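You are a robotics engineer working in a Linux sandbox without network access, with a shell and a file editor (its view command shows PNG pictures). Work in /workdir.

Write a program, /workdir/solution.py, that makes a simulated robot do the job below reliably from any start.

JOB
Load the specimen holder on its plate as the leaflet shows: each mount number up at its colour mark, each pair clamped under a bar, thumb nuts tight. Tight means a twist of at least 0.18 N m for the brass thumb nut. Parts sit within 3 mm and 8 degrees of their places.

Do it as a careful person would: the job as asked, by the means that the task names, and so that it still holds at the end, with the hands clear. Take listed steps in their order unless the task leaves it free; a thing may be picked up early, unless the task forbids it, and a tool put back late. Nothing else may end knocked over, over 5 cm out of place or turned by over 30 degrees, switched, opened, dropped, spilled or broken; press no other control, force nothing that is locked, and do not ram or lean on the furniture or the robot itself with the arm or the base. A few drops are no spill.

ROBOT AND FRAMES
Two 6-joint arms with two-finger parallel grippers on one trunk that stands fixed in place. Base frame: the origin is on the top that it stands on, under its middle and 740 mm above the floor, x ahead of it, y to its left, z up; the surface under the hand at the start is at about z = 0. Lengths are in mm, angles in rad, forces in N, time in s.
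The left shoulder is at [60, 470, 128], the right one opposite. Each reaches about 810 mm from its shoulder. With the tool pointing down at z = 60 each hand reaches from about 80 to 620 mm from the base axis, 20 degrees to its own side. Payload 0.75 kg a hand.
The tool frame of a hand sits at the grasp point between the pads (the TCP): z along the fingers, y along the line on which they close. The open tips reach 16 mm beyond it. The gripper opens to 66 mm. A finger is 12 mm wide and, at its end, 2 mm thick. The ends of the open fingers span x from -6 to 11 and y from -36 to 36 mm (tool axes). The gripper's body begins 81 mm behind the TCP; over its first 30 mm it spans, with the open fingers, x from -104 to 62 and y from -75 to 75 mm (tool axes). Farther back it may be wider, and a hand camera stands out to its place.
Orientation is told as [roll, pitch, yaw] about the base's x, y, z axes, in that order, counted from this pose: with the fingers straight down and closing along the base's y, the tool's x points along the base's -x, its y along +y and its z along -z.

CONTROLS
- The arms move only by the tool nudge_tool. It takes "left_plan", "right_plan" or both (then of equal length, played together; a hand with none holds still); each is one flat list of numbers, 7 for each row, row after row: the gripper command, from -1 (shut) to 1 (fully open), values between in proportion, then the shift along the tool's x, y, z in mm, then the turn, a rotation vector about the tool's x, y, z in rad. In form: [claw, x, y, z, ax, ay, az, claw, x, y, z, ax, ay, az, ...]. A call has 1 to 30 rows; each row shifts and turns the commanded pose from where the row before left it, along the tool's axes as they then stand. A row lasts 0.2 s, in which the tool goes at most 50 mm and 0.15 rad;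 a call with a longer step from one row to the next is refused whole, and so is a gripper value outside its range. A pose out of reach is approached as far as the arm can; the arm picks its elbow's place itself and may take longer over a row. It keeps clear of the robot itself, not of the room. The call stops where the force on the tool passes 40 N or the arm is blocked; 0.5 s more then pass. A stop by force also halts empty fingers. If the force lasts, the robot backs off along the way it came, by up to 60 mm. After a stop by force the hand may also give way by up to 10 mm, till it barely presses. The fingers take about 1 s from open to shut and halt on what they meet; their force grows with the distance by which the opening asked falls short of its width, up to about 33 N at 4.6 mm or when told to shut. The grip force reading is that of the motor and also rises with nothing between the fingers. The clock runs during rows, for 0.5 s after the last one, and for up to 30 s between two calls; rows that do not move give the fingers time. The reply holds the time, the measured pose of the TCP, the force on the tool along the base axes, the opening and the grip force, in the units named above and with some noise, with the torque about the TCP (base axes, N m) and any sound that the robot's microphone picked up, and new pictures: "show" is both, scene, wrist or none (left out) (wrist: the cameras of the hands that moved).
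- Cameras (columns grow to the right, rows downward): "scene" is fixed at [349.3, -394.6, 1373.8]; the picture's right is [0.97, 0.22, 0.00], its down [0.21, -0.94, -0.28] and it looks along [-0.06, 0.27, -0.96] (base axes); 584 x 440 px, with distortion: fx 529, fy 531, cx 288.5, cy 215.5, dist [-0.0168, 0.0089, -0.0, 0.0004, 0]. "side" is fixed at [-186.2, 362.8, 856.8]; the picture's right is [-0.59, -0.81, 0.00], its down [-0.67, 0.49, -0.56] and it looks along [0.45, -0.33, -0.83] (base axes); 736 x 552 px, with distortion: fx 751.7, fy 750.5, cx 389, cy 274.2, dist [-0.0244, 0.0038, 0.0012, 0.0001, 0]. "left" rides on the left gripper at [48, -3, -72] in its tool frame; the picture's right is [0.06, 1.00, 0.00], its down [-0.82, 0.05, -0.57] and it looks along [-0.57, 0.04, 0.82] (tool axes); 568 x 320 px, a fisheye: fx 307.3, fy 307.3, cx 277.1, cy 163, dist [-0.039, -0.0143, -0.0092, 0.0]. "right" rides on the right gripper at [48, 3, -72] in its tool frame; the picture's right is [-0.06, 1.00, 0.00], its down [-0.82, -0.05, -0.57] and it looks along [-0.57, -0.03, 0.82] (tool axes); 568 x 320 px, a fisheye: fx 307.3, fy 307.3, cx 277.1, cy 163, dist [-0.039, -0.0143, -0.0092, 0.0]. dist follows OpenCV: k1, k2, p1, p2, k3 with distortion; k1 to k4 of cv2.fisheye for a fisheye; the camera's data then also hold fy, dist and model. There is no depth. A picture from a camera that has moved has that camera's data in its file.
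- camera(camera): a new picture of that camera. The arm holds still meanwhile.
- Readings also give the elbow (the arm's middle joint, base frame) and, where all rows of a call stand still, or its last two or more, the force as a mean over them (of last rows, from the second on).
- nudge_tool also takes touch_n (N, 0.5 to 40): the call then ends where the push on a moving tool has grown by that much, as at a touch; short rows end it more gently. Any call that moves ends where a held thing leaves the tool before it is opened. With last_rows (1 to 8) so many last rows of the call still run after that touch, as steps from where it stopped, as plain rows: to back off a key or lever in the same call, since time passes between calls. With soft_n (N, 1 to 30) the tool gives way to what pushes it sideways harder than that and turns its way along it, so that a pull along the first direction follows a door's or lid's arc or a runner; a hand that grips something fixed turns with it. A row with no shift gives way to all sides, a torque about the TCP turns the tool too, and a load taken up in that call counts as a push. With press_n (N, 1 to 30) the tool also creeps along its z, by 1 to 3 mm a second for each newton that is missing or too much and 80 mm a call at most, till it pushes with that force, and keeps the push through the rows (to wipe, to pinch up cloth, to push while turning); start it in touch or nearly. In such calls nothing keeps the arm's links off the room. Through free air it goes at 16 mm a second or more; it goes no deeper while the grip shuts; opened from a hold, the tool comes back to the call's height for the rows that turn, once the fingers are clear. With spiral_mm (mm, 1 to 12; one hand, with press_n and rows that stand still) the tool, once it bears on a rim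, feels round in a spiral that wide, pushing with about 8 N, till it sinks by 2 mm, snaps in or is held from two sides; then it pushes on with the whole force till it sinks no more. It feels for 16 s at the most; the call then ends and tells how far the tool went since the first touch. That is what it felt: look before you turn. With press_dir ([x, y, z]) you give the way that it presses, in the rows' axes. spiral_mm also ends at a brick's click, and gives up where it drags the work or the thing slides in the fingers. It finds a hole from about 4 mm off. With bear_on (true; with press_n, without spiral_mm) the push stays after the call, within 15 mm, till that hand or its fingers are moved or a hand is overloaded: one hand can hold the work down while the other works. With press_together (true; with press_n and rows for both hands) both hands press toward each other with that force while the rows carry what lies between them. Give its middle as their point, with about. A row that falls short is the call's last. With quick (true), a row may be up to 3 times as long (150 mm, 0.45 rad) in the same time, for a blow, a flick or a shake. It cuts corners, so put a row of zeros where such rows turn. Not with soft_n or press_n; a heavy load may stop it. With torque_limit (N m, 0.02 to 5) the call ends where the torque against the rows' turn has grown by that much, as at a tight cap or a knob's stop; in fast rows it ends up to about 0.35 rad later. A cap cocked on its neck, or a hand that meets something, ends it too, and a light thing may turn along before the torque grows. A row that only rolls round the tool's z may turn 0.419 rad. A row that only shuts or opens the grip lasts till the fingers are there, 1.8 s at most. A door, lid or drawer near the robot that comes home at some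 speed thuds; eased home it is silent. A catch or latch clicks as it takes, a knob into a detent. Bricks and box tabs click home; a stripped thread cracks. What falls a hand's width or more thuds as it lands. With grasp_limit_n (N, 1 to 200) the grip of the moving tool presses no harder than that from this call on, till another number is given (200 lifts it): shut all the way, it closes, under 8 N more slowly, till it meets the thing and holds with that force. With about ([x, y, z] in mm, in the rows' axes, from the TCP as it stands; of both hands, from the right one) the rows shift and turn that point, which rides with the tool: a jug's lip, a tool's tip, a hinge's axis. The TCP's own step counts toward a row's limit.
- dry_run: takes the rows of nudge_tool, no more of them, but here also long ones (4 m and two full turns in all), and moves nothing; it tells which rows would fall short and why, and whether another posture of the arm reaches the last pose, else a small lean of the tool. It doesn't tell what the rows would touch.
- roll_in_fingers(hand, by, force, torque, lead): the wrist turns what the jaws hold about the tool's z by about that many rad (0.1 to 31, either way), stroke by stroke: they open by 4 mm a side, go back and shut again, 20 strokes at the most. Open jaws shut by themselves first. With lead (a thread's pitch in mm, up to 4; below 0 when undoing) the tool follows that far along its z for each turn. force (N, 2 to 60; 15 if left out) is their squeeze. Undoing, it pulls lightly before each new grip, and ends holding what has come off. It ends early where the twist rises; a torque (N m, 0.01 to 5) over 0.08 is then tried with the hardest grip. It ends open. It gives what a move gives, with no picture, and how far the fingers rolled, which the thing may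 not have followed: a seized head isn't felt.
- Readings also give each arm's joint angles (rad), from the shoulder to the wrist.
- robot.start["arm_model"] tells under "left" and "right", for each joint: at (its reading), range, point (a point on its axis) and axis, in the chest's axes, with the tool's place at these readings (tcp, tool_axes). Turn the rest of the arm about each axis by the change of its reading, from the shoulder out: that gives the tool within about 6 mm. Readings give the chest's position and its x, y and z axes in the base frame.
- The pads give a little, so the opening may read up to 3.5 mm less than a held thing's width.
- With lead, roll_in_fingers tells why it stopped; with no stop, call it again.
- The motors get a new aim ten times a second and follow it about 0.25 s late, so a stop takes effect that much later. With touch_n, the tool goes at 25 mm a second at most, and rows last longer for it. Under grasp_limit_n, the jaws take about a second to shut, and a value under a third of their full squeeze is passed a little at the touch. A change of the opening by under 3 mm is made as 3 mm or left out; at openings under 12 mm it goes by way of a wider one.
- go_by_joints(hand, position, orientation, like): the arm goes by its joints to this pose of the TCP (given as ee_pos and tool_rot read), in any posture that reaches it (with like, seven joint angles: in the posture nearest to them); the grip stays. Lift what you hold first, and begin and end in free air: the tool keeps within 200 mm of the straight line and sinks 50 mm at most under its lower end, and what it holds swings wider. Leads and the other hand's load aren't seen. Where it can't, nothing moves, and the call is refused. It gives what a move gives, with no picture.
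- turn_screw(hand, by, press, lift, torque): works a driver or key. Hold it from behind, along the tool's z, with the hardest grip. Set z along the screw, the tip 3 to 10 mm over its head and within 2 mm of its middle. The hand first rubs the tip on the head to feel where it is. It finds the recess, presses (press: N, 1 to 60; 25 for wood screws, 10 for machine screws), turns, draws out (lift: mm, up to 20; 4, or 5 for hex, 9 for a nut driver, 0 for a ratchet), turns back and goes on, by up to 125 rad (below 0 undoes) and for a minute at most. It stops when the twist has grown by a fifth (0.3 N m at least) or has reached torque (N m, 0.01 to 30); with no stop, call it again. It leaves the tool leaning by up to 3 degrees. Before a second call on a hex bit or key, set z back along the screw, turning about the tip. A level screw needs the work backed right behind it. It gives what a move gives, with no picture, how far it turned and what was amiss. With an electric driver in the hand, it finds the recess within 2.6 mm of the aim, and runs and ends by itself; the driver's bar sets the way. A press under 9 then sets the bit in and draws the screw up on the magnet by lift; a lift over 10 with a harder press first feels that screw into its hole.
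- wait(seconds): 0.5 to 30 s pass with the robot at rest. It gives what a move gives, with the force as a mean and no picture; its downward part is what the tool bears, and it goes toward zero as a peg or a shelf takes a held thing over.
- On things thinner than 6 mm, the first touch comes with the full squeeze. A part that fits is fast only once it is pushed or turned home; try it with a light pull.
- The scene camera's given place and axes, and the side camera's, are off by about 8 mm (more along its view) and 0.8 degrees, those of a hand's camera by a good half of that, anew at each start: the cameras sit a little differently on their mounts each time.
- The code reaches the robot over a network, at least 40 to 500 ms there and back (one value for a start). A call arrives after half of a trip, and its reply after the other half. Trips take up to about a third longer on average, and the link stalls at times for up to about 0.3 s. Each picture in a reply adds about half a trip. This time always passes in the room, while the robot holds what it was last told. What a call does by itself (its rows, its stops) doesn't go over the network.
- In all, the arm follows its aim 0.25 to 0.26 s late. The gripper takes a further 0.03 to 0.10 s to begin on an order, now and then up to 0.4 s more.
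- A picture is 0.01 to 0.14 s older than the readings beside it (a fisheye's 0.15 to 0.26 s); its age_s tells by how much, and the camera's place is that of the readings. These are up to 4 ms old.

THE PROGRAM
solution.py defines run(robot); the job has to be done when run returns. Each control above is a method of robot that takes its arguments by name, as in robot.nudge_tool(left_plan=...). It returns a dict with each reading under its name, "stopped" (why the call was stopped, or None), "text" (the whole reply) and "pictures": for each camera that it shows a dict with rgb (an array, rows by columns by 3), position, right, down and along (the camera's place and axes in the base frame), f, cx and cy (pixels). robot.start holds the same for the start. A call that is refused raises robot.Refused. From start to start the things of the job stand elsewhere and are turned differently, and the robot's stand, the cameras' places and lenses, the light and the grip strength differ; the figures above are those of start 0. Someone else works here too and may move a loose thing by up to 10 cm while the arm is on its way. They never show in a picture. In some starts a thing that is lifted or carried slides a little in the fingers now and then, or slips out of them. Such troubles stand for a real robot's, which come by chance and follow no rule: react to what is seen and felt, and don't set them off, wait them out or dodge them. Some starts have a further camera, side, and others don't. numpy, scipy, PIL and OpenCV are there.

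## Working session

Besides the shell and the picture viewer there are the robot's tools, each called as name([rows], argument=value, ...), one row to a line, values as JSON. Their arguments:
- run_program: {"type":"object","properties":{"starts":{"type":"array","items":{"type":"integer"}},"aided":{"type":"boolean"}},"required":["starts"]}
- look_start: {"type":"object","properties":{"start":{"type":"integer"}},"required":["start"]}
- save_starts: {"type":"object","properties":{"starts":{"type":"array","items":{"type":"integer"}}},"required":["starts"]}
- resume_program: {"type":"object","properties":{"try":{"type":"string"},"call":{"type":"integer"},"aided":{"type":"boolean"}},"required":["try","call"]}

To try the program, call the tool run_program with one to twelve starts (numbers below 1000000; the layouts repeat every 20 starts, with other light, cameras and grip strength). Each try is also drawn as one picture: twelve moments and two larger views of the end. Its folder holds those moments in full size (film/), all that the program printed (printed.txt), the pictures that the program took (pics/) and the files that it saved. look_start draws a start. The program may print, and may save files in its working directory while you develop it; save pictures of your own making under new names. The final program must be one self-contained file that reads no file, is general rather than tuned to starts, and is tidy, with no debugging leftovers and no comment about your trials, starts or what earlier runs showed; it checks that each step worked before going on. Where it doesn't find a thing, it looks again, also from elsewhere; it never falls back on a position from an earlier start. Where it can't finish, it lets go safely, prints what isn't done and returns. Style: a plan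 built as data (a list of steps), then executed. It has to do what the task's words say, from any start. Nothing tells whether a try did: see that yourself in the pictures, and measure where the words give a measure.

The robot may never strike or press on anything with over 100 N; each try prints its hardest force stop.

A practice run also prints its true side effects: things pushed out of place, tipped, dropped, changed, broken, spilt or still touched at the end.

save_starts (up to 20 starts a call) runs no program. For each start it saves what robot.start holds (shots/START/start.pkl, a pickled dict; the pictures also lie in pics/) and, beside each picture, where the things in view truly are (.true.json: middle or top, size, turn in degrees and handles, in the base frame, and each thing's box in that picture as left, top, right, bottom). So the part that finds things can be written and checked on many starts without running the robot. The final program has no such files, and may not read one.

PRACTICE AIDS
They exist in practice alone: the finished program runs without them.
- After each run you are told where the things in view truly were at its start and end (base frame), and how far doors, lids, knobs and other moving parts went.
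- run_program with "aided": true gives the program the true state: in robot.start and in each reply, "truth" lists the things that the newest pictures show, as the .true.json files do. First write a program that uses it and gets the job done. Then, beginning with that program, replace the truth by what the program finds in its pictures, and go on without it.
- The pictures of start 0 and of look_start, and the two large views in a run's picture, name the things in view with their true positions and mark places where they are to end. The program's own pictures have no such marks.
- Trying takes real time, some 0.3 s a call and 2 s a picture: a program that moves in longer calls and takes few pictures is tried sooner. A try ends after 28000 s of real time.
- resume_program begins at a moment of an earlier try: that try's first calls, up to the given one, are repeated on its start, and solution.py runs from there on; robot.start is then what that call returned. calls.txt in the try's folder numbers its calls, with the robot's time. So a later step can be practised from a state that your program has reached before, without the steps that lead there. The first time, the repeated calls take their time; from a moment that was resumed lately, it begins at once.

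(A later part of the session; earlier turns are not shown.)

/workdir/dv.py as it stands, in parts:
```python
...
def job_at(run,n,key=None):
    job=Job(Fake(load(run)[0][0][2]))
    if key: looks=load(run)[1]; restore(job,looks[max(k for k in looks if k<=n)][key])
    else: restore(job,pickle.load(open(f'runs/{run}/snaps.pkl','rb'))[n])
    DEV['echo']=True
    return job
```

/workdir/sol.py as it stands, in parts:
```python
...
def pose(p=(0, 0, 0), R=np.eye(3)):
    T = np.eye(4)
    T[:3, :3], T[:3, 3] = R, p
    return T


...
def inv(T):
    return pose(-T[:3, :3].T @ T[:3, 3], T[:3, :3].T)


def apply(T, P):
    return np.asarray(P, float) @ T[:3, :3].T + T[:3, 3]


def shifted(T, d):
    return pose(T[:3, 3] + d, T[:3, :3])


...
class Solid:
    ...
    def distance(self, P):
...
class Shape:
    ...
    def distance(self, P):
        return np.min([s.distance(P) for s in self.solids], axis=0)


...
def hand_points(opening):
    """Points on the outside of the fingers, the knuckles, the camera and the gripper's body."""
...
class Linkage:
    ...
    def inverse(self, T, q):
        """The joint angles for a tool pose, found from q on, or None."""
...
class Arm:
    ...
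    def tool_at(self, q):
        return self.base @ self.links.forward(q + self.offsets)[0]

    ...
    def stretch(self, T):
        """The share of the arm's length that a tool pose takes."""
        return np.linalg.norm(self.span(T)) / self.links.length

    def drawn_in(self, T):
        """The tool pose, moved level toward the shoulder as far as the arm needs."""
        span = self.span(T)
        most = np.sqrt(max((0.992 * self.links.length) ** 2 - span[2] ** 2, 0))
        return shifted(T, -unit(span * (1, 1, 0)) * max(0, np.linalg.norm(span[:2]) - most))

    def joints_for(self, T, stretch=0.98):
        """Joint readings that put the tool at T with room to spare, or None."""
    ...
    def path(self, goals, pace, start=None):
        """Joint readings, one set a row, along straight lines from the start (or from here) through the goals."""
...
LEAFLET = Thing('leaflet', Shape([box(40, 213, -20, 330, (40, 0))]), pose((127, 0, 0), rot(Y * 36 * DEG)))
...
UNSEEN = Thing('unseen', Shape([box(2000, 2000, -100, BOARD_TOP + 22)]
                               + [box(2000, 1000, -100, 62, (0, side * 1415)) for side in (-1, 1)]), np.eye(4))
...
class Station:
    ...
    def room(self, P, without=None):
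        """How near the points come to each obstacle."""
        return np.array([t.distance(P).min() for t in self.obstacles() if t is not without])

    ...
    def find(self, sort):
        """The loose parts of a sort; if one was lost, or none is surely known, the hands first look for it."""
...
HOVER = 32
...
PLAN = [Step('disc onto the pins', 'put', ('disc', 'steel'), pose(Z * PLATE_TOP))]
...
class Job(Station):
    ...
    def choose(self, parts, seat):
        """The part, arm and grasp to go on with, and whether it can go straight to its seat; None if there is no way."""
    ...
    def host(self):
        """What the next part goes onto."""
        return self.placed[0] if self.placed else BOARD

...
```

run_program(starts=[3,14,15,16], aided=true)

```text
start 3: the program ran to its end; ended at 1266 s after 763 calls; force stops 0; side effects: none; picture: runs/024_start3/film.png
truly, at the start (base frame, mm): six-place holder disc middle [320.0, 160.0, 41.0], turned -90.0 degrees; red bolt section mount middle [264.0, -168.0, 23.0], turned -166.0 degrees; red bolt section mount middle [427.0, -307.0, 23.0], turned 118.0 degrees; mount clamp bar middle [265.0, 300.0, 25.0], turned -90.0 degrees; green bolt section mount middle [359.0, -206.0, 23.0], turned 12.0 degrees; green bolt section mount middle [305.0, -309.0, 23.0], turned -115.0 degrees; mount clamp bar middle [320.0, 300.0, 25.0], turned -90.0 degrees; black bolt section mount middle [366.0, -157.0, 23.0], turned -7.0 degrees; black bolt section mount middle [296.0, -226.0, 23.0], turned -77.0 degrees; mount clamp bar middle [375.0, 300.0, 25.0], turned -90.0 degrees; brass thumb nut middle [214.0, -372.0, 20.0], turned -61.0 degrees; brass thumb nut middle [336.0, -393.0, 20.0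], turned 100.0 degrees; brass thumb nut middle [409.0, -448.0, 13.0], turned -2.0 degrees; loading plate middle [320.0, -35.0, 26.0], turned -90.0 degrees; specimen holder work board middle [310.0, -35.0, 10.0], turned -90.0 degrees; specimen holder leaflet middle [545.0, -35.0, 133.0], turned -90.0 degrees
truly, at the end (base frame, mm): six-place holder disc middle [320.0, -35.0, 45.0], turned -91.0 degrees; red bolt section mount middle [282.0, -12.0, 38.0], turned -168.0 degrees; red bolt section mount middle [281.0, -56.0, 38.0], turned 145.0 degrees; mount clamp bar middle [281.0, -34.0, 54.0], turned -91.0 degrees; green bolt section mount middle [319.0, -80.0, 38.0], turned -22.0 degrees; green bolt section mount middle [359.0, -58.0, 38.0], turned -81.0 degrees; mount clamp bar middle [339.0, -68.0, 54.0], turned -152.0 degrees; black bolt section mount middle [359.0, -13.0, 38.0], turned 64.0 degrees; black bolt section mount middle [321.0, 10.0, 38.0], turned -122.0 degrees; mount clamp bar middle [340.0, -1.0, 54.0], turned -32.0 degrees; brass thumb nut middle [281.0, -34.0, 66.0], turned 112.0 degrees; brass thumb nut middle [339.0, -69.0, 66.0], turned -91.0 degrees; brass thumb nut middle [340.0, -1.0, 66.0], turned 78.0 degrees; orange cloth middle [279.0, -532.0, 22.0], its own corners [[346.0, -505.0, 17.0], [326.0, -617.0, 22.0], [333.0, -561.0, 52.0], [242.0, -446.0, 1.0]], 22% lying open; loading plate middle [320.0, -35.0, 26.0], turned -90.0 degrees; specimen holder work board middle [310.0, -35.0, 10.0], turned -90.0 degrees

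start 14: the program ran to its end; ended at 1141 s after 735 calls; force stops 0; side effects: none; picture: runs/024_start14/film.png
truly, at the start (base frame, mm): six-place holder disc middle [320.0, 160.0, 41.0], turned -90.0 degrees; red bolt section mount middle [270.0, -175.0, 23.0], turned -90.0 degrees; red bolt section mount middle [455.0, -301.0, 11.0], turned 29.0 degrees; mount clamp bar middle [265.0, 300.0, 25.0], turned -90.0 degrees; green bolt section mount middle [390.0, -226.0, 23.0], turned 6.0 degrees; green bolt section mount middle [298.0, -295.0, 23.0], turned 176.0 degrees; mount clamp bar middle [320.0, 300.0, 25.0], turned -90.0 degrees; black bolt section mount middle [360.0, -175.0, 23.0], turned -90.0 degrees; black bolt section mount middle [288.0, -235.0, 23.0], turned 151.0 degrees; mount clamp bar middle [375.0, 300.0, 25.0], turned -90.0 degrees; brass thumb nut middle [293.0, -406.0, 20.0], turned 0.0 degrees; brass thumb nut middle [320.0, -365.0, 20.0], turned -90.0 degrees; brass thumb nut middle [451.0, -425.0, 10.0], turned 93.0 degrees; orange cloth middle [279.0, -532.0, 22.0], its own corners [[346.0, -505.0, 17.0], [326.0, -617.0, 22.0], [333.0, -561.0, 52.0], [242.0, -446.0, 1.0]], 22% lying open; loading plate middle [320.0, -35.0, 26.0], turned -90.0 degrees; specimen holder work board middle [310.0, -35.0, 10.0], turned -90.0 degrees
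truly, at the end (base frame, mm): six-place holder disc middle [320.0, -35.0, 45.0], turned -91.0 degrees; red bolt section mount middle [281.0, -12.0, 38.0], turned -88.0 degrees; red bolt section mount middle [280.0, -57.0, 38.0], turned -96.0 degrees; mount clamp bar middle [281.0, -35.0, 54.0], turned -91.0 degrees; green bolt section mount middle [319.0, -80.0, 38.0], turned -39.0 degrees; green bolt section mount middle [358.0, -58.0, 38.0], turned -168.0 degrees; mount clamp bar middle [339.0, -69.0, 54.0], turned -151.0 degrees; black bolt section mount middle [359.0, -14.0, 38.0], turned -16.0 degrees; black bolt section mount middle [321.0, 10.0, 38.0], turned 101.0 degrees; mount clamp bar middle [339.0, -2.0, 54.0], turned -31.0 degrees; brass thumb nut middle [281.0, -35.0, 66.0], turned -170.0 degrees; brass thumb nut middle [339.0, -69.0, 66.0], turned 82.0 degrees; brass thumb nut middle [340.0, -2.0, 66.0], turned -101.0 degrees; orange cloth middle [279.0, -532.0, 22.0], its own corners [[346.0, -505.0, 17.0], [326.0, -617.0, 22.0], [333.0, -561.0, 52.0], [242.0, -446.0, 1.0]], 22% lying open; loading plate middle [320.0, -35.0, 26.0], turned -90.0 degrees; specimen holder work board middle [310.0, -35.0, 10.0], turned -90.0 degrees
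  [213] nudge_tool stopped: stopped in row 6 (right hand): the held thing left the tool; the commanded pose is now the measured one []
bar over the green pair: the right arm was stopped (stopped in row 6 (right hand): the held thing left the tool; the commanded pose is now the measured one)
  [225] nudge_tool stopped: stopped in row 9 (right hand): the held thing left the tool; the commanded pose is now the measured one []
bar over the green pair: the right arm was stopped (stopped in row 9 (right hand): the held thing left the tool; the commanded pose is now the measured one)

start 15: the program ran to its end; ended at 1101 s after 755 calls; force stops 0; side effects: none; picture: runs/024_start15/film.png
truly, at the start (base frame, mm): six-place holder disc middle [320.0, 160.0, 41.0], turned -90.0 degrees; red bolt section mount middle [274.0, -155.0, 23.0], turned -137.0 degrees; red bolt section mount middle [452.0, -320.0, 17.0], turned -116.0 degrees; mount clamp bar middle [265.0, 300.0, 25.0], turned -90.0 degrees; green bolt section mount middle [360.0, -235.0, 23.0], turned -90.0 degrees; green bolt section mount middle [301.0, -290.0, 23.0], turned -141.0 degrees; mount clamp bar middle [320.0, 300.0, 25.0], turned -90.0 degrees; black bolt section mount middle [364.0, -186.0, 23.0], turned -94.0 degrees; black bolt section mount middle [296.0, -229.0, 23.0], turned 134.0 degrees; mount clamp bar middle [375.0, 300.0, 25.0], turned -90.0 degrees; brass thumb nut middle [271.0, -383.0, 20.0], turned 97.0 degrees; brass thumb nut middle [320.0, -365.0, 20.0], turned -90.0 degrees; brass thumb nut middle [451.0, -434.0, 10.0], turned -88.0 degrees; loading plate middle [320.0, -35.0, 26.0], turned -90.0 degrees; specimen holder work board middle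 [310.0, -35.0, 10.0], turned -90.0 degrees; specimen holder leaflet middle [545.0, -35.0, 133.0], turned -90.0 degrees
truly, at the end (base frame, mm): six-place holder disc middle [320.0, -35.0, 45.0], turned -91.0 degrees; red bolt section mount middle [282.0, -11.0, 38.0], turned -138.0 degrees; red bolt section mount middle [281.0, -56.0, 38.0], turned 81.0 degrees; mount clamp bar middle [281.0, -35.0, 54.0], turned -91.0 degrees; green bolt section mount middle [319.0, -79.0, 38.0], turned -136.0 degrees; green bolt section mount middle [359.0, -58.0, 38.0], turned -127.0 degrees; mount clamp bar middle [339.0, -68.0, 54.0], turned -150.0 degrees; black bolt section mount middle [321.0, 10.0, 38.0], turned -130.0 degrees; black bolt section mount middle [359.0, -13.0, 38.0], turned -159.0 degrees; mount clamp bar middle [339.0, -1.0, 54.0], turned -31.0 degrees; brass thumb nut middle [281.0, -34.0, 66.0], turned -77.0 degrees; brass thumb nut middle [339.0, -69.0, 66.0], turned 83.0 degrees; brass thumb nut middle [340.0, -1.0, 66.0], turned 60.0 degrees; orange cloth middle [279.0, -532.0, 22.0], its own corners [[346.0, -505.0, 17.0], [326.0, -617.0, 22.0], [333.0, -561.0, 52.0], [242.0, -446.0, 1.0]], 22% lying open; loading plate middle [320.0, -35.0, 26.0], turned -90.0 degrees; specimen holder work board middle [310.0, -35.0, 10.0], turned -90.0 degrees

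start 16: the program ran to its end; ended at 210 s after 80 calls; force stops 0; side effects: none; picture: runs/024_start16/film.png
truly, at the start (base frame, mm): six-place holder disc middle [320.0, 260.0, 41.0], turned -90.0 degrees; red bolt section mount middle [250.0, -75.0, 23.0], turned 22.0 degrees; red bolt section mount middle [453.0, -228.0, 17.0], turned 38.0 degrees; mount clamp bar middle [265.0, 400.0, 25.0], turned -90.0 degrees; green bolt section mount middle [362.0, -156.0, 23.0], turned -21.0 degrees; green bolt section mount middle [300.0, -217.0, 23.0], turned 163.0 degrees; mount clamp bar middle [320.0, 400.0, 25.0], turned -90.0 degrees; black bolt section mount middle [360.0, -75.0, 23.0], turned -90.0 degrees; black bolt section mount middle [270.0, -135.0, 23.0], turned -90.0 degrees; mount clamp bar middle [375.0, 400.0, 25.0], turned -90.0 degrees; brass thumb nut middle [242.0, -268.0, 20.0], turned -78.0 degrees; brass thumb nut middle [329.0, -314.0, 20.0], turned 37.0 degrees; brass thumb nut middle [442.0, -350.0, 13.0], turned -167.0 degrees; orange cloth middle [279.0, -432.0, 22.0], its own corners [[346.0, -405.0, 17.0], [326.0, -517.0, 22.0], [333.0, -461.0, 52.0], [242.0, -346.0, 1.0]], 22% lying open; loading plate middle [320.0, 65.0, 26.0], turned -90.0 degrees; specimen holder work board middle [310.0, 65.0, 10.0], turned -90.0 degrees
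truly, at the end (base frame, mm): six-place holder disc middle [320.0, 65.0, 45.0], turned -90.0 degrees; red bolt section mount middle [318.0, -123.0, 23.0], turned 21.0 degrees; red bolt section mount middle [453.0, -228.0, 17.0], turned 38.0 degrees; mount clamp bar middle [265.0, 400.0, 25.0], turned -90.0 degrees; green bolt section mount middle [362.0, -156.0, 23.0], turned -21.0 degrees; green bolt section mount middle [300.0, -217.0, 23.0], turned 163.0 degrees; mount clamp bar middle [320.0, 400.0, 25.0], turned -90.0 degrees; black bolt section mount middle [360.0, -75.0, 23.0], turned -90.0 degrees; black bolt section mount middle [270.0, -135.0, 23.0], turned -90.0 degrees; mount clamp bar middle [375.0, 400.0, 25.0], turned -90.0 degrees; brass thumb nut middle [242.0, -268.0, 20.0], turned -78.0 degrees; brass thumb nut middle [329.0, -314.0, 20.0], turned 37.0 degrees; brass thumb nut middle [442.0, -350.0, 13.0], turned -167.0 degrees; orange cloth middle [279.0, -432.0, 22.0], its own corners [[346.0, -405.0, 17.0], [326.0, -517.0, 22.0], [333.0, -461.0, 52.0], [242.0, -346.0, 1.0]], 22% lying open; specimen holder work board middle [310.0, 65.0, 10.0], turned -90.0 degrees; loading plate middle [320.0, 65.0, 26.0], turned -90.0 degrees
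  [45] nudge_tool stopped: stopped in row 15 (left hand): the held thing left the tool; the commanded pose is now the measured one []
disc onto the pins: the left arm was stopped (stopped in row 15 (left hand): the held thing left the tool; the commanded pose is now the measured one)
red mount 1 into its pocket: the right arm does not reach
red mount 1 into its pocket: the right arm does not reach
red mount 1 into its pocket: the right arm does not reach
red mount 1 into its pocket: the right arm does not reach
Not done: red mount 1 into its pocket
Not done: red mount 2 into its pocket
Not done: green mount 1 into its pocket
Not done: green mount 2 into its pocket
Not done: black mount 1 into its pocket
Not done: black mount 2 into its pocket
Not done: bar over the red pair
Not done: bar over the green pair
Not done: bar over the black pair
Not done: nut onto the stud over the red pair
Not done: nut tight over the red pair
Not done: nut onto the stud over the green pair
Not done: nut tight over the green pair
Not done: nut onto the stud over the black pair
Not done: nut tight over the black pair
```

```bash
cd /workdir && cat lg.sh; grep -v "loose\|crossed" runs/024_start16/out.txt | sed -n '/^\[4[0-9] /,$p' | cut -c1-190 | head -70
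```

```text
#!/bin/bash
# lg.sh RUN FROM TO : log lines between two call numbers
awk -v a=$2 -v b=$3 '{n=substr($1,2)+0; if ($1 !~ /^\[/ || (n>=a && n<=b)) print}' runs/$1/out.txt | grep '^\[' | cut -c1-${4:-170} | sed 's/array//g; s/  */ /g'
[41 117]   look left 70 0.99 [ 0.02  1.27 -0.28] [-0.13  0.04 -0.13]
[41 117]  pick disc steel [ -0.15 195.38  20.94] 0.96 change [0.17 0.89 0.21] [-0.03  0.    0.01] ('true', array([  0., 195.,  41.]), -90.0, 0)
[43 124]    at [-0.01 -1.12 -0.13]
[44 125]    gripped 23.5 28.9
[45 129] TROUBLE the left arm was stopped (stopped in row 15 (left hand): the held thing left the tool; the commanded pose is now the measured one) None
[47 132] STEP disc onto the pins
[47 132] MARK
[49 136]   look left 58 0.54 [ 2.73 -1.1  -1.27] [ 0.25  0.19 -0.25]
[49 136]    found disc steel [ 1.29 23.55 34.09] 7 0.67
[49 136] choose left [ 1.29 23.55 34.09] 7 hand 7 lean 0 True
[51 145]   look left 77 0.87 [-0.01  0.17 -0.1 ] [ 0.07  0.01 -0.02]
[51 145]  pick disc steel [ 1.58 23.71 33.86] 0.72 change [ 0.29  0.16 -0.23] [0.13 0.09 0.06] ('true', array([ 0., 24., 54.]), -94.0, 7)
[53 152]    at [ 0.2   0.14 -0.91]
[54 154]    gripped 23.5 29.0
[56 156]    held [0.95, 0.89] [-0.04 -0.04  0.17] [-0.08 -0.07  0.01] at [ 0.46 -0.01 36.58]
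[56 156]   look left 38 0.81 [ 0.23  0.24 -0.82] [-0.18 -0.05 -0.22]
[56 156]    host 39 0.81 [-0.18  0.34  0.68] [0.12 0.03 0.22]
[59 162]    held [0.95, 0.89] [-0.01 -0.01  0.  ] [-0.03  0.01 -0.01] at [ 0.45 -0.01 36.59]
[59 162]   look left 35 0.83 [ 0.67  0.17 -0.89] [-0.11  0.   -0.15]
[59 162]    host 36 0.82 [-0.36  0.28  0.74] [0.04 0.07 0.18]
[60 166]    lower 24 [-0.23 -0.33 23.42] [-0.02  0.04  0.01] [3.6, -4.0, -5.1]
[61 167]    lower 21.5 [ 1.11 -1.06 22.27] [-0.34 -0.21  0.  ] [1.2, -1.5, -2.9]
[62 168]    lower 19.5 [ 0.62 -0.55 21.07] [-0.3  -0.09  0.11] [0.9, -0.5, -2.6]
[63 169]    lower 18.5 [ 0.42  0.23 19.58] [-0.14 -0.08 -0.17] [1.3, -0.2, -2.3]
[64 171]    lower 11 [-0.38  0.8  11.68] [-0.02  0.05 -0.13] [0.3, -0.4, -1.7]
[65 173]    lower -4 [0.35 0.07 0.85] [-0.15 -0.07 -0.04] [-1.3, 3.4, 8.0]
[68 177]   look left 91 0.96 [ 1.24  0.52 -1.11] [-0.2   0.13 -0.16]
[68 177]  sits disc 334 0.94 [0.06 0.19 1.21] [-0.09 -0.07 -0.06] ('true', array([ 0.,  0., 45.]), -90.0, 0)
[68 177] STEP red mount 1 into its pocket
[68 177] MARK
[68 177] choose left [ -70.64 -139.44   23.01] 0 hand 12 lean 12 True
[70 184]   look left 76 1.0 [ 0.   -0.52 -0.21] [ 0.04 -0.01 -0.07]
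[70 184]    forget mount red [ -70.64 -139.44   23.01] 0.01
[70 184]  pick mount red [ -70.64 -139.44   23.01] 0.9 change [0. 0. 0.] [0. 0. 0.] ('true', array([  -2., -188.,   23.]), 21.0, 0)
[70 184] choose right [ 133.2  -292.77   16.71] 33 hand 23 lean 10 True
[71 191] TROUBLE the right arm does not reach None
[73 194] STEP red mount 1 into its pocket
[73 194] MARK
[73 194] choose right [ 133.2  -292.77   16.71] 33 hand 23 lean 10 True
[73 194] TROUBLE the right arm does not reach None
[75 199] STEP red mount 1 into its pocket
[75 199] MARK
[75 199] choose right [ 133.2  -292.77   16.71] 33 hand 23 lean 10 True
[75 199] TROUBLE the right arm does not reach None
[77 203] STEP red mount 1 into its pocket
[77 203] MARK
[77 203] choose right [ 133.2  -292.77   16.71] 33 hand 23 lean 10 True
[77 203] TROUBLE the right arm does not reach None
[80 210] END cpu 56
```

```bash
cd /workdir && grep -h "choose\|set down\|TROUBLE\|forget\|END" runs/024_start3/out.txt runs/024_start14/out.txt runs/024_start15/out.txt | cut -c1-150; grep -h wrench runs/024_start3/out.txt | cut -c1-150
```

```text
[38 106] choose left [  0.15 194.28  20.43] 0 hand 12 lean 12 True
[60 143] choose right [ -56.55 -132.44   23.04] 0 hand 0 lean 0 True
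[68 164]    forget mount black [ 38.8  171.39  35.3 ] 0.09
[78 180] choose right [ 106.93 -271.66   22.99] 0 hand 0 lean 0 True
[98 217] choose right [  38.59 -171.01   22.94] 0 hand 0 lean 0 True
[116 247] choose right [ -14.48 -273.47   22.95] 0 hand 0 lean 0 True
[134 277] choose right [  47.08 -121.67   22.94] 0 hand 0 lean 0 True
[151 308] choose right [ -23.52 -191.12   22.93] 0 hand 0 lean 0 True
[153 314] choose right [ -23.49 -190.57   22.98] 0 hand 0 lean 0 True
[155 317] choose right [ -23.52 -190.29   22.98] 0 hand 0 lean 0 True
[176 348] choose left [-55.34 335.22  25.09] 0 hand 0 lean 0 True
[192 382] choose left [  0.14 334.89  25.01] 0 hand 0 lean 0 False
[202 402]  set down [-110.98   81.88   17.32] 0 ('true', array([-111.,   82.,   17.]), -89.0, 0)
[205 406] choose right [-111.01   81.66   16.99] 0 hand 0 lean 0 True
[221 443] choose left [ 55.27 334.98  24.96] 0 hand 0 lean 0 True
[237 475] choose right [-106.39 -337.46   19.53] 0 hand 0 lean 0 True
[405 694] choose right [  16.86 -358.32   19.47] 0 hand 0 lean 0 True
[573 915] choose right [  89.34 -415.97   12.93] 90 hand 40 lean 50 False
[576 953]    forget nut brass [  89.34 -415.97   12.93] 0.56
[578 961] choose right [  87.9  -413.     13.92] 94 hand 44 lean 50 False
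[590 1037]  set down [  69.82 -360.5    21.88] 0 ('true', array([  68., -361.,   20.]), -30.0, 0)
[593 1041] choose right [  69.25 -361.11   19.54] 0 hand 0 lean 0 True
[763 1266] END cpu 199
[38 108] choose left [ -0.38 195.04  20.38] 0 hand 12 lean 12 True
[60 145] choose right [ -50.46 -139.54   23.02] 0 hand 0 lean 0 True
[79 177] choose right [ 135.14 -265.67   10.98] 0 hand 0 lean 0 True
[99 214] choose right [  70.91 -190.6    22.95] 0 hand 0 lean 0 True
[118 242] choose right [ -22.49 -259.78   23.03] 0 hand 0 lean 0 True
[120 246]    forget nut brass [  -0.22 -331.28   20.76] 0.84
[136 270] choose right [  40.89 -138.87   22.94] 0 hand 0 lean 0 True
[154 300] choose right [ -31.52 -200.9    22.95] 0 hand 0 lean 0 True
[172 332] choose left [-55.05 335.63  25.04] 0 hand 0 lean 0 True
[192 368] choose left [  0.49 334.74  25.01] 0 hand 0 lean 0 False
[202 387]  set down [-111.38   80.41   18.44] 0 ('true', array([-112.,   80.,   18.]), -90.0, 1)
[205 390] choose right [-111.2    81.11   19.81] 3 hand 3 lean 0 True
[213 410] TROUBLE the right arm was stopped (stopped in row 6 (right hand): the held thing left the tool; the commanded pose is now the measured one) 
[218 422] choose right [-110.82   79.68   17.05] 0 hand 0 lean 0 True
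[225 443] TROUBLE the right arm was stopped (stopped in row 9 (right hand): the held thing left the tool; the commanded pose is now the measured one) 
[230 455] choose right [-110.07   80.27   17.04] 0 hand 0 lean 0 True
[248 493] choose left [ 55.66 334.29  24.98] 0 hand 0 lean 0 True
[265 527] choose right [ -26.7  -370.98   19.51] 0 hand 0 lean 0 True
[422 725] choose right [   0.73 -330.01   19.48] 0 hand 0 lean 0 True
[575 922] choose right [ 129.43 -390.08   10.61] 30 hand 30 lean 0 True
[735 1141] END cpu 76
[38 98] choose left [ -0.34 194.86  20.27] 0 hand 12 lean 12 True
[61 136] choose right [ -46.48 -120.07   23.01] 0 hand 0 lean 0 True
[79 166] choose right [ 132.74 -284.62   16.96] 36 hand 27 lean 10 True
[100 213] choose right [  40.62 -199.89   22.95] 0 hand 0 lean 0 True
[117 240] choose right [ -18.42 -254.35   22.98] 0 hand 0 lean 0 True
[135 267] choose right [ -23.3  -194.82   22.94] 0 hand 0 lean 0 True
[153 296] choose right [  44.24 -150.72   22.91] 0 hand 0 lean 0 True
[171 326] choose left [-55.39 335.66  25.09] 0 hand 0 lean 0 True
[189 362] choose left [  0.79 335.01  24.99] 0 hand 0 lean 0 False
[199 385]  set down [-110.7    80.5    17.59] 0 ('true', array([-111.,   80.,   17.]), -90.0, 0)
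[202 388] choose right [-110.65   80.46   16.88] 0 hand 0 lean 0 True
[205 401] choose right [-111.01   80.66   17.03] 0 hand 0 lean 0 True
[207 404] choose right [-110.87   80.85   17.03] 0 hand 0 lean 0 True
[223 439] choose left [ 55.45 335.14  24.96] 0 hand 0 lean 0 True
[239 473] choose right [ -48.78 -347.93   19.49] 0 hand 0 lean 0 True
[393 658] choose right [   1.04 -329.63   19.48] 0 hand 0 lean 0 True
[564 869] choose right [ 122.91 -395.63   19.23] 26 hand 26 lean 0 True
[566 876] choose right [ 132.   -399.11   10.35] 27 hand 27 lean 0 True
[755 1101] END cpu 91
[379 667]    wrench [0.2  0.27 0.3  0.29 0.33 0.36 0.38 0.31 0.26] [-1.59 -0.29 -0.41] [3.1, 5.2, 0.6] 24.4
[394 682]    wrench [0.19 0.19 0.21 0.25 0.3  0.35 0.38 0.35 0.33] [-1.63 -1.28  0.1 ] [1.4, 4.4, 0.0] 24.4
[402 690]    wrench [0.26 0.2  0.17] [-0.17 -0.55 -0.2 ] [-1.4, -2.2, -0.1] 24.4
[545 886]    wrench [0.18 0.22 0.25 0.2  0.19] [-1.39 -0.69 -0.01] [2.8, 3.2, 0.0] 24.4
[555 896]    wrench [0.27 0.33 0.35 0.33 0.27] [-1.37 -1.07 -0.02] [2.5, 3.8, 0.1] 24.7
[570 912]    wrench [0.27 0.28 0.3  0.36 0.29 0.26] [ 0.09 -0.4  -0.11] [-0.8, 0.3, -1.2] 24.4
[740 1230]    wrench [0.19 0.2  0.18 0.23 0.3  0.27] [-2.1  -1.44 -0.89] [0.3, 1.0, -1.2] 24.7
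[749 1240]    wrench [0.33 0.3  0.26] [-1.21 -0.03 -0.01] [3.0, 3.4, 1.6] 24.7
[758 1249]    wrench [0.39 0.38 0.3 ] [-1.07 -0.56 -0.2 ] [4.0, 5.9, 0.1] 24.4
```

```bash
cd /workdir && ./lg.sh 024_start3 151 160 | grep -v "loose\|crossed"; ./lg.sh 024_start15 202 210| grep -v "loose\|crossed"; ./lg.sh 024_start3 573 596 | grep -v "crossed"; cat > t5.py <<'EOF'
from dv import *
job=job_at('024_start16',73)
parts=job.find(('mount','red')); part,arm,grasp,st=job.choose(parts,job.host().T@PLAN[1].seat)
T=part.T@grasp@pose((10,0,-HOVER)); print(arm.links.range.T, arm.q)
for h in range(0,200,16):
    S=arm.drawn_in(shifted(T,Z*h)); print(h,S[:3,3],arm.stretch(S),arm.joints_for(S,1),arm.links.inverse(inv(arm.base)@S,arm.links.at))
EOF
python t5.py
```

```text
[151 308] look right 103 1.0 [ 1.05 1.93 -0.97] [-0.37 0.33 0.39]
[151 308] host 230 0.92 [0.4 0.02 0.67] [-0.1 0.26 0.11]
[151 308] sits mount 35 0.75 [ 0.32 -0.12 0.68] [ 0.41 -0.39 0.02] ('true', ([39., 22., 38.]), 65.0, 0)
[151 308] STEP black mount 2 into its pocket
[151 308] MARK
[151 308] choose right [ -23.52 -191.12 22.93] 0 hand 0 lean 0 True
[153 314] look right 78 0.99 [ 0.39 -0.87 -0.23] [0.18 0.02 0.29]
[153 314] found mount black [ -23.49 -190.57 22.98] 0 0.77
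[153 314] pick mount black [ -23.47 -190.55 22.96] 0.76 change [0.05 0.56 0.04] [-0. -0. 15.09] ('true', ([ -24., -191., 23.]), -77.0, 0)
[153 314] choose right [ -23.49 -190.57 22.98] 0 hand 0 lean 0 True
[155 317] look right 66 0.99 [ 0.37 -1.09 -0.03] [0.14 0.03 0.28]
[155 317] pick mount black [ -23.52 -190.29 22.98] 0.71 change [-0.03 0.28 0. ] [ 0. 0. 13.47] ('true', ([ -24., -191., 23.]), -77.0, 0)
[155 317] choose right [ -23.52 -190.29 22.98] 0 hand 0 lean 0 True
[157 320] look right 66 0.99 [ 0.31 -1.11 -0.32] [0.19 0.01 0.3 ]
[157 320] pick mount black [ -23.4 -190.49 22.99] 0.71 change [ 0.12 -0.2 0.01] [-0. -0. -2.59] ('true', ([ -24., -191., 23.]), -77.0, 0)
[202 388] look left 86 0.95 [-0.4 0.59 -0.68] [-0.12 -0.2 -0.15]
[202 388] choose right [-110.65 80.46 16.88] 0 hand 0 lean 0 True
[205 401] look right 67 0.97 [-0.68 -0.52 -0.19] [ 0.11 -0.2 -0.03]
[205 401] found bar black [-111.01 80.66 17.03] 0 0.81
[205 401] pick bar black [-111.01 80.66 17.03] 0.81 change [-0.36 0.2 0.15] [-0. -0. 0.] ('true', ([-111., 80., 17.]), -90.0, 0)
[205 401] choose right [-111.01 80.66 17.03] 0 hand 0 lean 0 True
[207 404] look right 73 0.96 [-0.23 -0.19 -0.5 ] [-0.03 0.01 0.04]
[207 404] found bar black [-110.87 80.85 17.03] 0 0.81
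[207 404] pick bar black [-110.87 80.86 17.03] 0.81 change [ 0.14 0.19 -0. ] [ 0. -0. 0.04] ('true', ([-111., 80., 17.]), -90.0, 0)
[207 404] choose right [-110.87 80.85 17.03] 0 hand 0 lean 0 True
[209 408] look right 75 0.95 [-0.57 -0.12 -0.29] [-0.03 -0.03 -0. ]
[209 408] pick bar black [-110.76 80.74 17. ] 0.8 change [ 0.11 -0.11 -0.02] [-0. 0. 0.1] ('true', ([-111., 80., 17.]), -90.0, 0)
[573 915] look right 101 0.92 [-0.1 0.65 0.07] [-0.12 -0.03 0.14]
[573 915] host 199 0.93 [-0.1 0.14 0.54] [-0.1 0.12 -0.71]
[573 915] sits nut 65 0.86 [1.07 0.17 1.56] [-0.42 1.4 0.04] ('true', ([ 19., -34., 66.]), -91.0, 0)
[573 915] STEP nut onto the stud over the black pair
[573 915] MARK
[573 915] choose right [ 89.34 -415.97 12.93] 90 hand 40 lean 50 False
[576 953] look right 28 1.0 [-0.25 -0.69 0. ] [-0.1 0.03 -0.03]
[576 953] forget nut brass [ 89.34 -415.97 12.93] 0.56
[576 953] pick nut brass [ 89.34 -415.97 12.93] 0.66 change [0. 0. 0.] [0. 0. 0.] ('true', ([ 89., -413., 13.]), -2.0, 90)
[578 961] look right 28 1.0 [-0.05 0.44 0.01] [-0.01 0.04 -0.14]
[578 961] found nut brass [ 87.9 -413. 13.92] 94 0.68
[578 961] choose right [ 87.9 -413. 13.92] 94 hand 44 lean 50 False
[581 999] look right 155 0.91 [-0.36 1.74 0.46] [-0. -0.12 -0. ]
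[581 999] pick nut brass [ 88.64 -417. 14.26] 0.74 change [ 0.74 -4. 0.34] [-0.23 1.72 -1.25] ('true', ([ 89., -413., 13.]), -2.0, 90)
[583 1003] at [-0.56 0.17 0.6 ]
[584 1004] gripped 24.4 31.7
[587 1032] loose [-1.3 -0.29 3.03] [0.19 8.21 0.39] ('true-hold', ([-1.51, 0.34, 3. ]), 1)
[587 1032] held [0.81, 0.73] [-0.23 0.11 -0.02] [-0.01 1.7 -0.03] at [-1.56 0.1 12.36]
[587 1032] look right 16 1.0 [-0.88 -0.2 -0.15] [-0.05 0.08 -0.01]
[588 1034] lower 8 [-0.67 -0.26 6.08] [0.16 0.04 0.07] [-3.9, -0.8, -1.2]
[589 1035] lower 3 [ 0.02 -0.19 3.48] [-0.1 0.02 -0.03] [-3.9, -1.2, 0.7]
[590 1037] lower -1.5 [-0.18 -0.5 2.38] [-0.14 0.01 -0.1 ] [4.3, 0.9, 11.6]
[590 1037] set down [ 69.82 -360.5 21.88] 0 ('true', ([ 68., -361., 20.]), -30.0, 0)
[593 1041] look right 20 1.0 [-1.02 -0.16 0.04] [-0.02 0.11 -0.05]
[593 1041] choose right [ 69.25 -361.11 19.54] 0 hand 0 lean 0 True
[595 1046] look right 19 1.0 [0.19 0.04 0.17] [ 0.05 -0.04 -0.01]
[595 1046] pick nut brass [ 67.84 -360.62 19.48] 0.81 change [-1.41 0.5 -0.07] [-0. 0. 2.07] ('true', ([ 68., -361., 20.]), -30.0, 0)
[[-3.05 -1.82  0.03 -3.05 -1.83 -3.05]
 [ 3.05  1.22  3.11  3.05  2.2   3.05]] [ 1.46 -0.52  1.95  0.02  1.71  1.44]
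0 [ 144.87 -291.86   65.94] 0.9143876707122568 [0.46 0.74 1.03 0.2  1.73 0.49] [0.47 0.74 1.03 0.17 1.73 0.53]
16 [ 144.87 -291.86   81.94] 0.9205827354552834 [0.46 0.73 1.   0.2  1.78 0.5 ] [0.47 0.72 1.   0.17 1.78 0.53]
32 [ 144.87 -291.86   97.94] 0.9274885246062123 [0.46 0.72 0.96 0.2  1.82 0.51] [0.47 0.71 0.96 0.17 1.82 0.54]
48 [ 144.87 -291.86  113.94] 0.9350892918455521 [0.46 0.71 0.92 0.2  1.87 0.52] [0.47 0.71 0.92 0.18 1.87 0.55]
64 [ 144.87 -291.86  129.94] 0.9433682388984453 [0.46 0.71 0.87 0.21 1.92 0.53] [0.47 0.71 0.87 0.18 1.92 0.56]
80 [ 144.87 -291.86  145.94] 0.9523076785317983 [0.46 0.71 0.82 0.21 1.97 0.54] [0.47 0.71 0.82 0.18 1.97 0.57]
96 [ 144.87 -291.86  161.94] 0.9618891958063687 [0.46 0.71 0.75 0.21 2.03 0.55] [0.47 0.71 0.75 0.19 2.03 0.58]
112 [ 144.87 -291.86  177.94] 0.9720938048447553 [0.46 0.73 0.67 0.22 2.1  0.57] [0.47 0.73 0.67 0.19 2.1  0.6 ]
128 [ 144.87 -291.86  193.94] 0.9829020987953045 None [0.47 0.75 0.57 0.2  2.17 0.62]
144 [ 143.49 -292.55  209.94] 0.9920000000000001 None [0.47 0.79 0.45 0.22 2.25 0.64]
160 [ 136.15 -296.25  225.94] 0.992 None [0.47 0.76 0.45 0.22 2.28 0.65]
176 [ 128.27 -300.22  241.94] 0.9920000000000001 None [0.47 0.73 0.45 0.23 2.31 0.66]
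192 [ 119.8  -304.48  257.94] 0.992 None [0.47 0.7  0.45 0.23 2.34 0.67]
```

```bash
cd /workdir && cat >> t5.py <<'EOF'
goal=T; start=arm.tool; P=hand_points(42.)
print(start[:3,3], job.room(apply(goal,P))[:5], goal[:3,:3])
for height in range(50,180,16):
    ends = [shifted(T, Z * max(0, height - T[2, 3])) for T in (start, goal)]
    swept = np.vstack([apply(arm.tool_at(q), P) for q in arm.path(ends[1:], 18, ends[0])])
    print(height, job.room(swept)[:5], job.room(swept)[5:].min(), UNSEEN.distance(swept).min(), swept[LEAFLET.distance(swept).argmin()])
EOF
python t5.py | tail -12
```

```text
[-239.04 -335.    259.66] [ 49.28  43.19 171.65   6.44 399.62] [[-0.92  0.06 -0.39]
 [ 0.06  1.   -0.01]
 [ 0.39 -0.03 -0.92]]
50 [ 49.27  43.18 171.59   6.45 130.05] 23.17648256840107 15.27437226536341 [ 244.35 -219.21  164.5 ]
66 [ 49.34  43.24 171.62   6.46 130.05] 23.23238001158124 15.339105933307167 [ 244.35 -219.21  164.57]
82 [ 65.34  57.99 180.15   6.57 130.04] 37.477148490885185 31.339074319146263 [ 225.33 -219.57  135.41]
98 [ 81.34  72.97 189.6    7.93 130.01] 52.29506052243773 47.338731664769426 [ 265.75 -220.93  187.64]
114 [ 97.34  88.32 199.88   8.36 130.  ] 67.46975603878472 63.34260109046852 [ 250.79 -221.36  156.71]
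130 [113.34 103.87 210.87   8.47 129.97] 82.86221480454033 79.3426004487024 [ 250.79 -221.36  172.71]
146 [129.34 119.53 219.53   9.77 129.97] 98.40363821315918 95.34259770170877 [ 291.03 -222.77  224.66]
162 [145.34 135.27 228.39  10.15 129.96] 114.0471657545851 111.34258210998212 [ 276.24 -223.15  194.01]
178 [161.34 151.07 237.95  10.5  129.95] 129.76290575855506 127.34246000265148 [ 276.24 -223.15  210.01]
```

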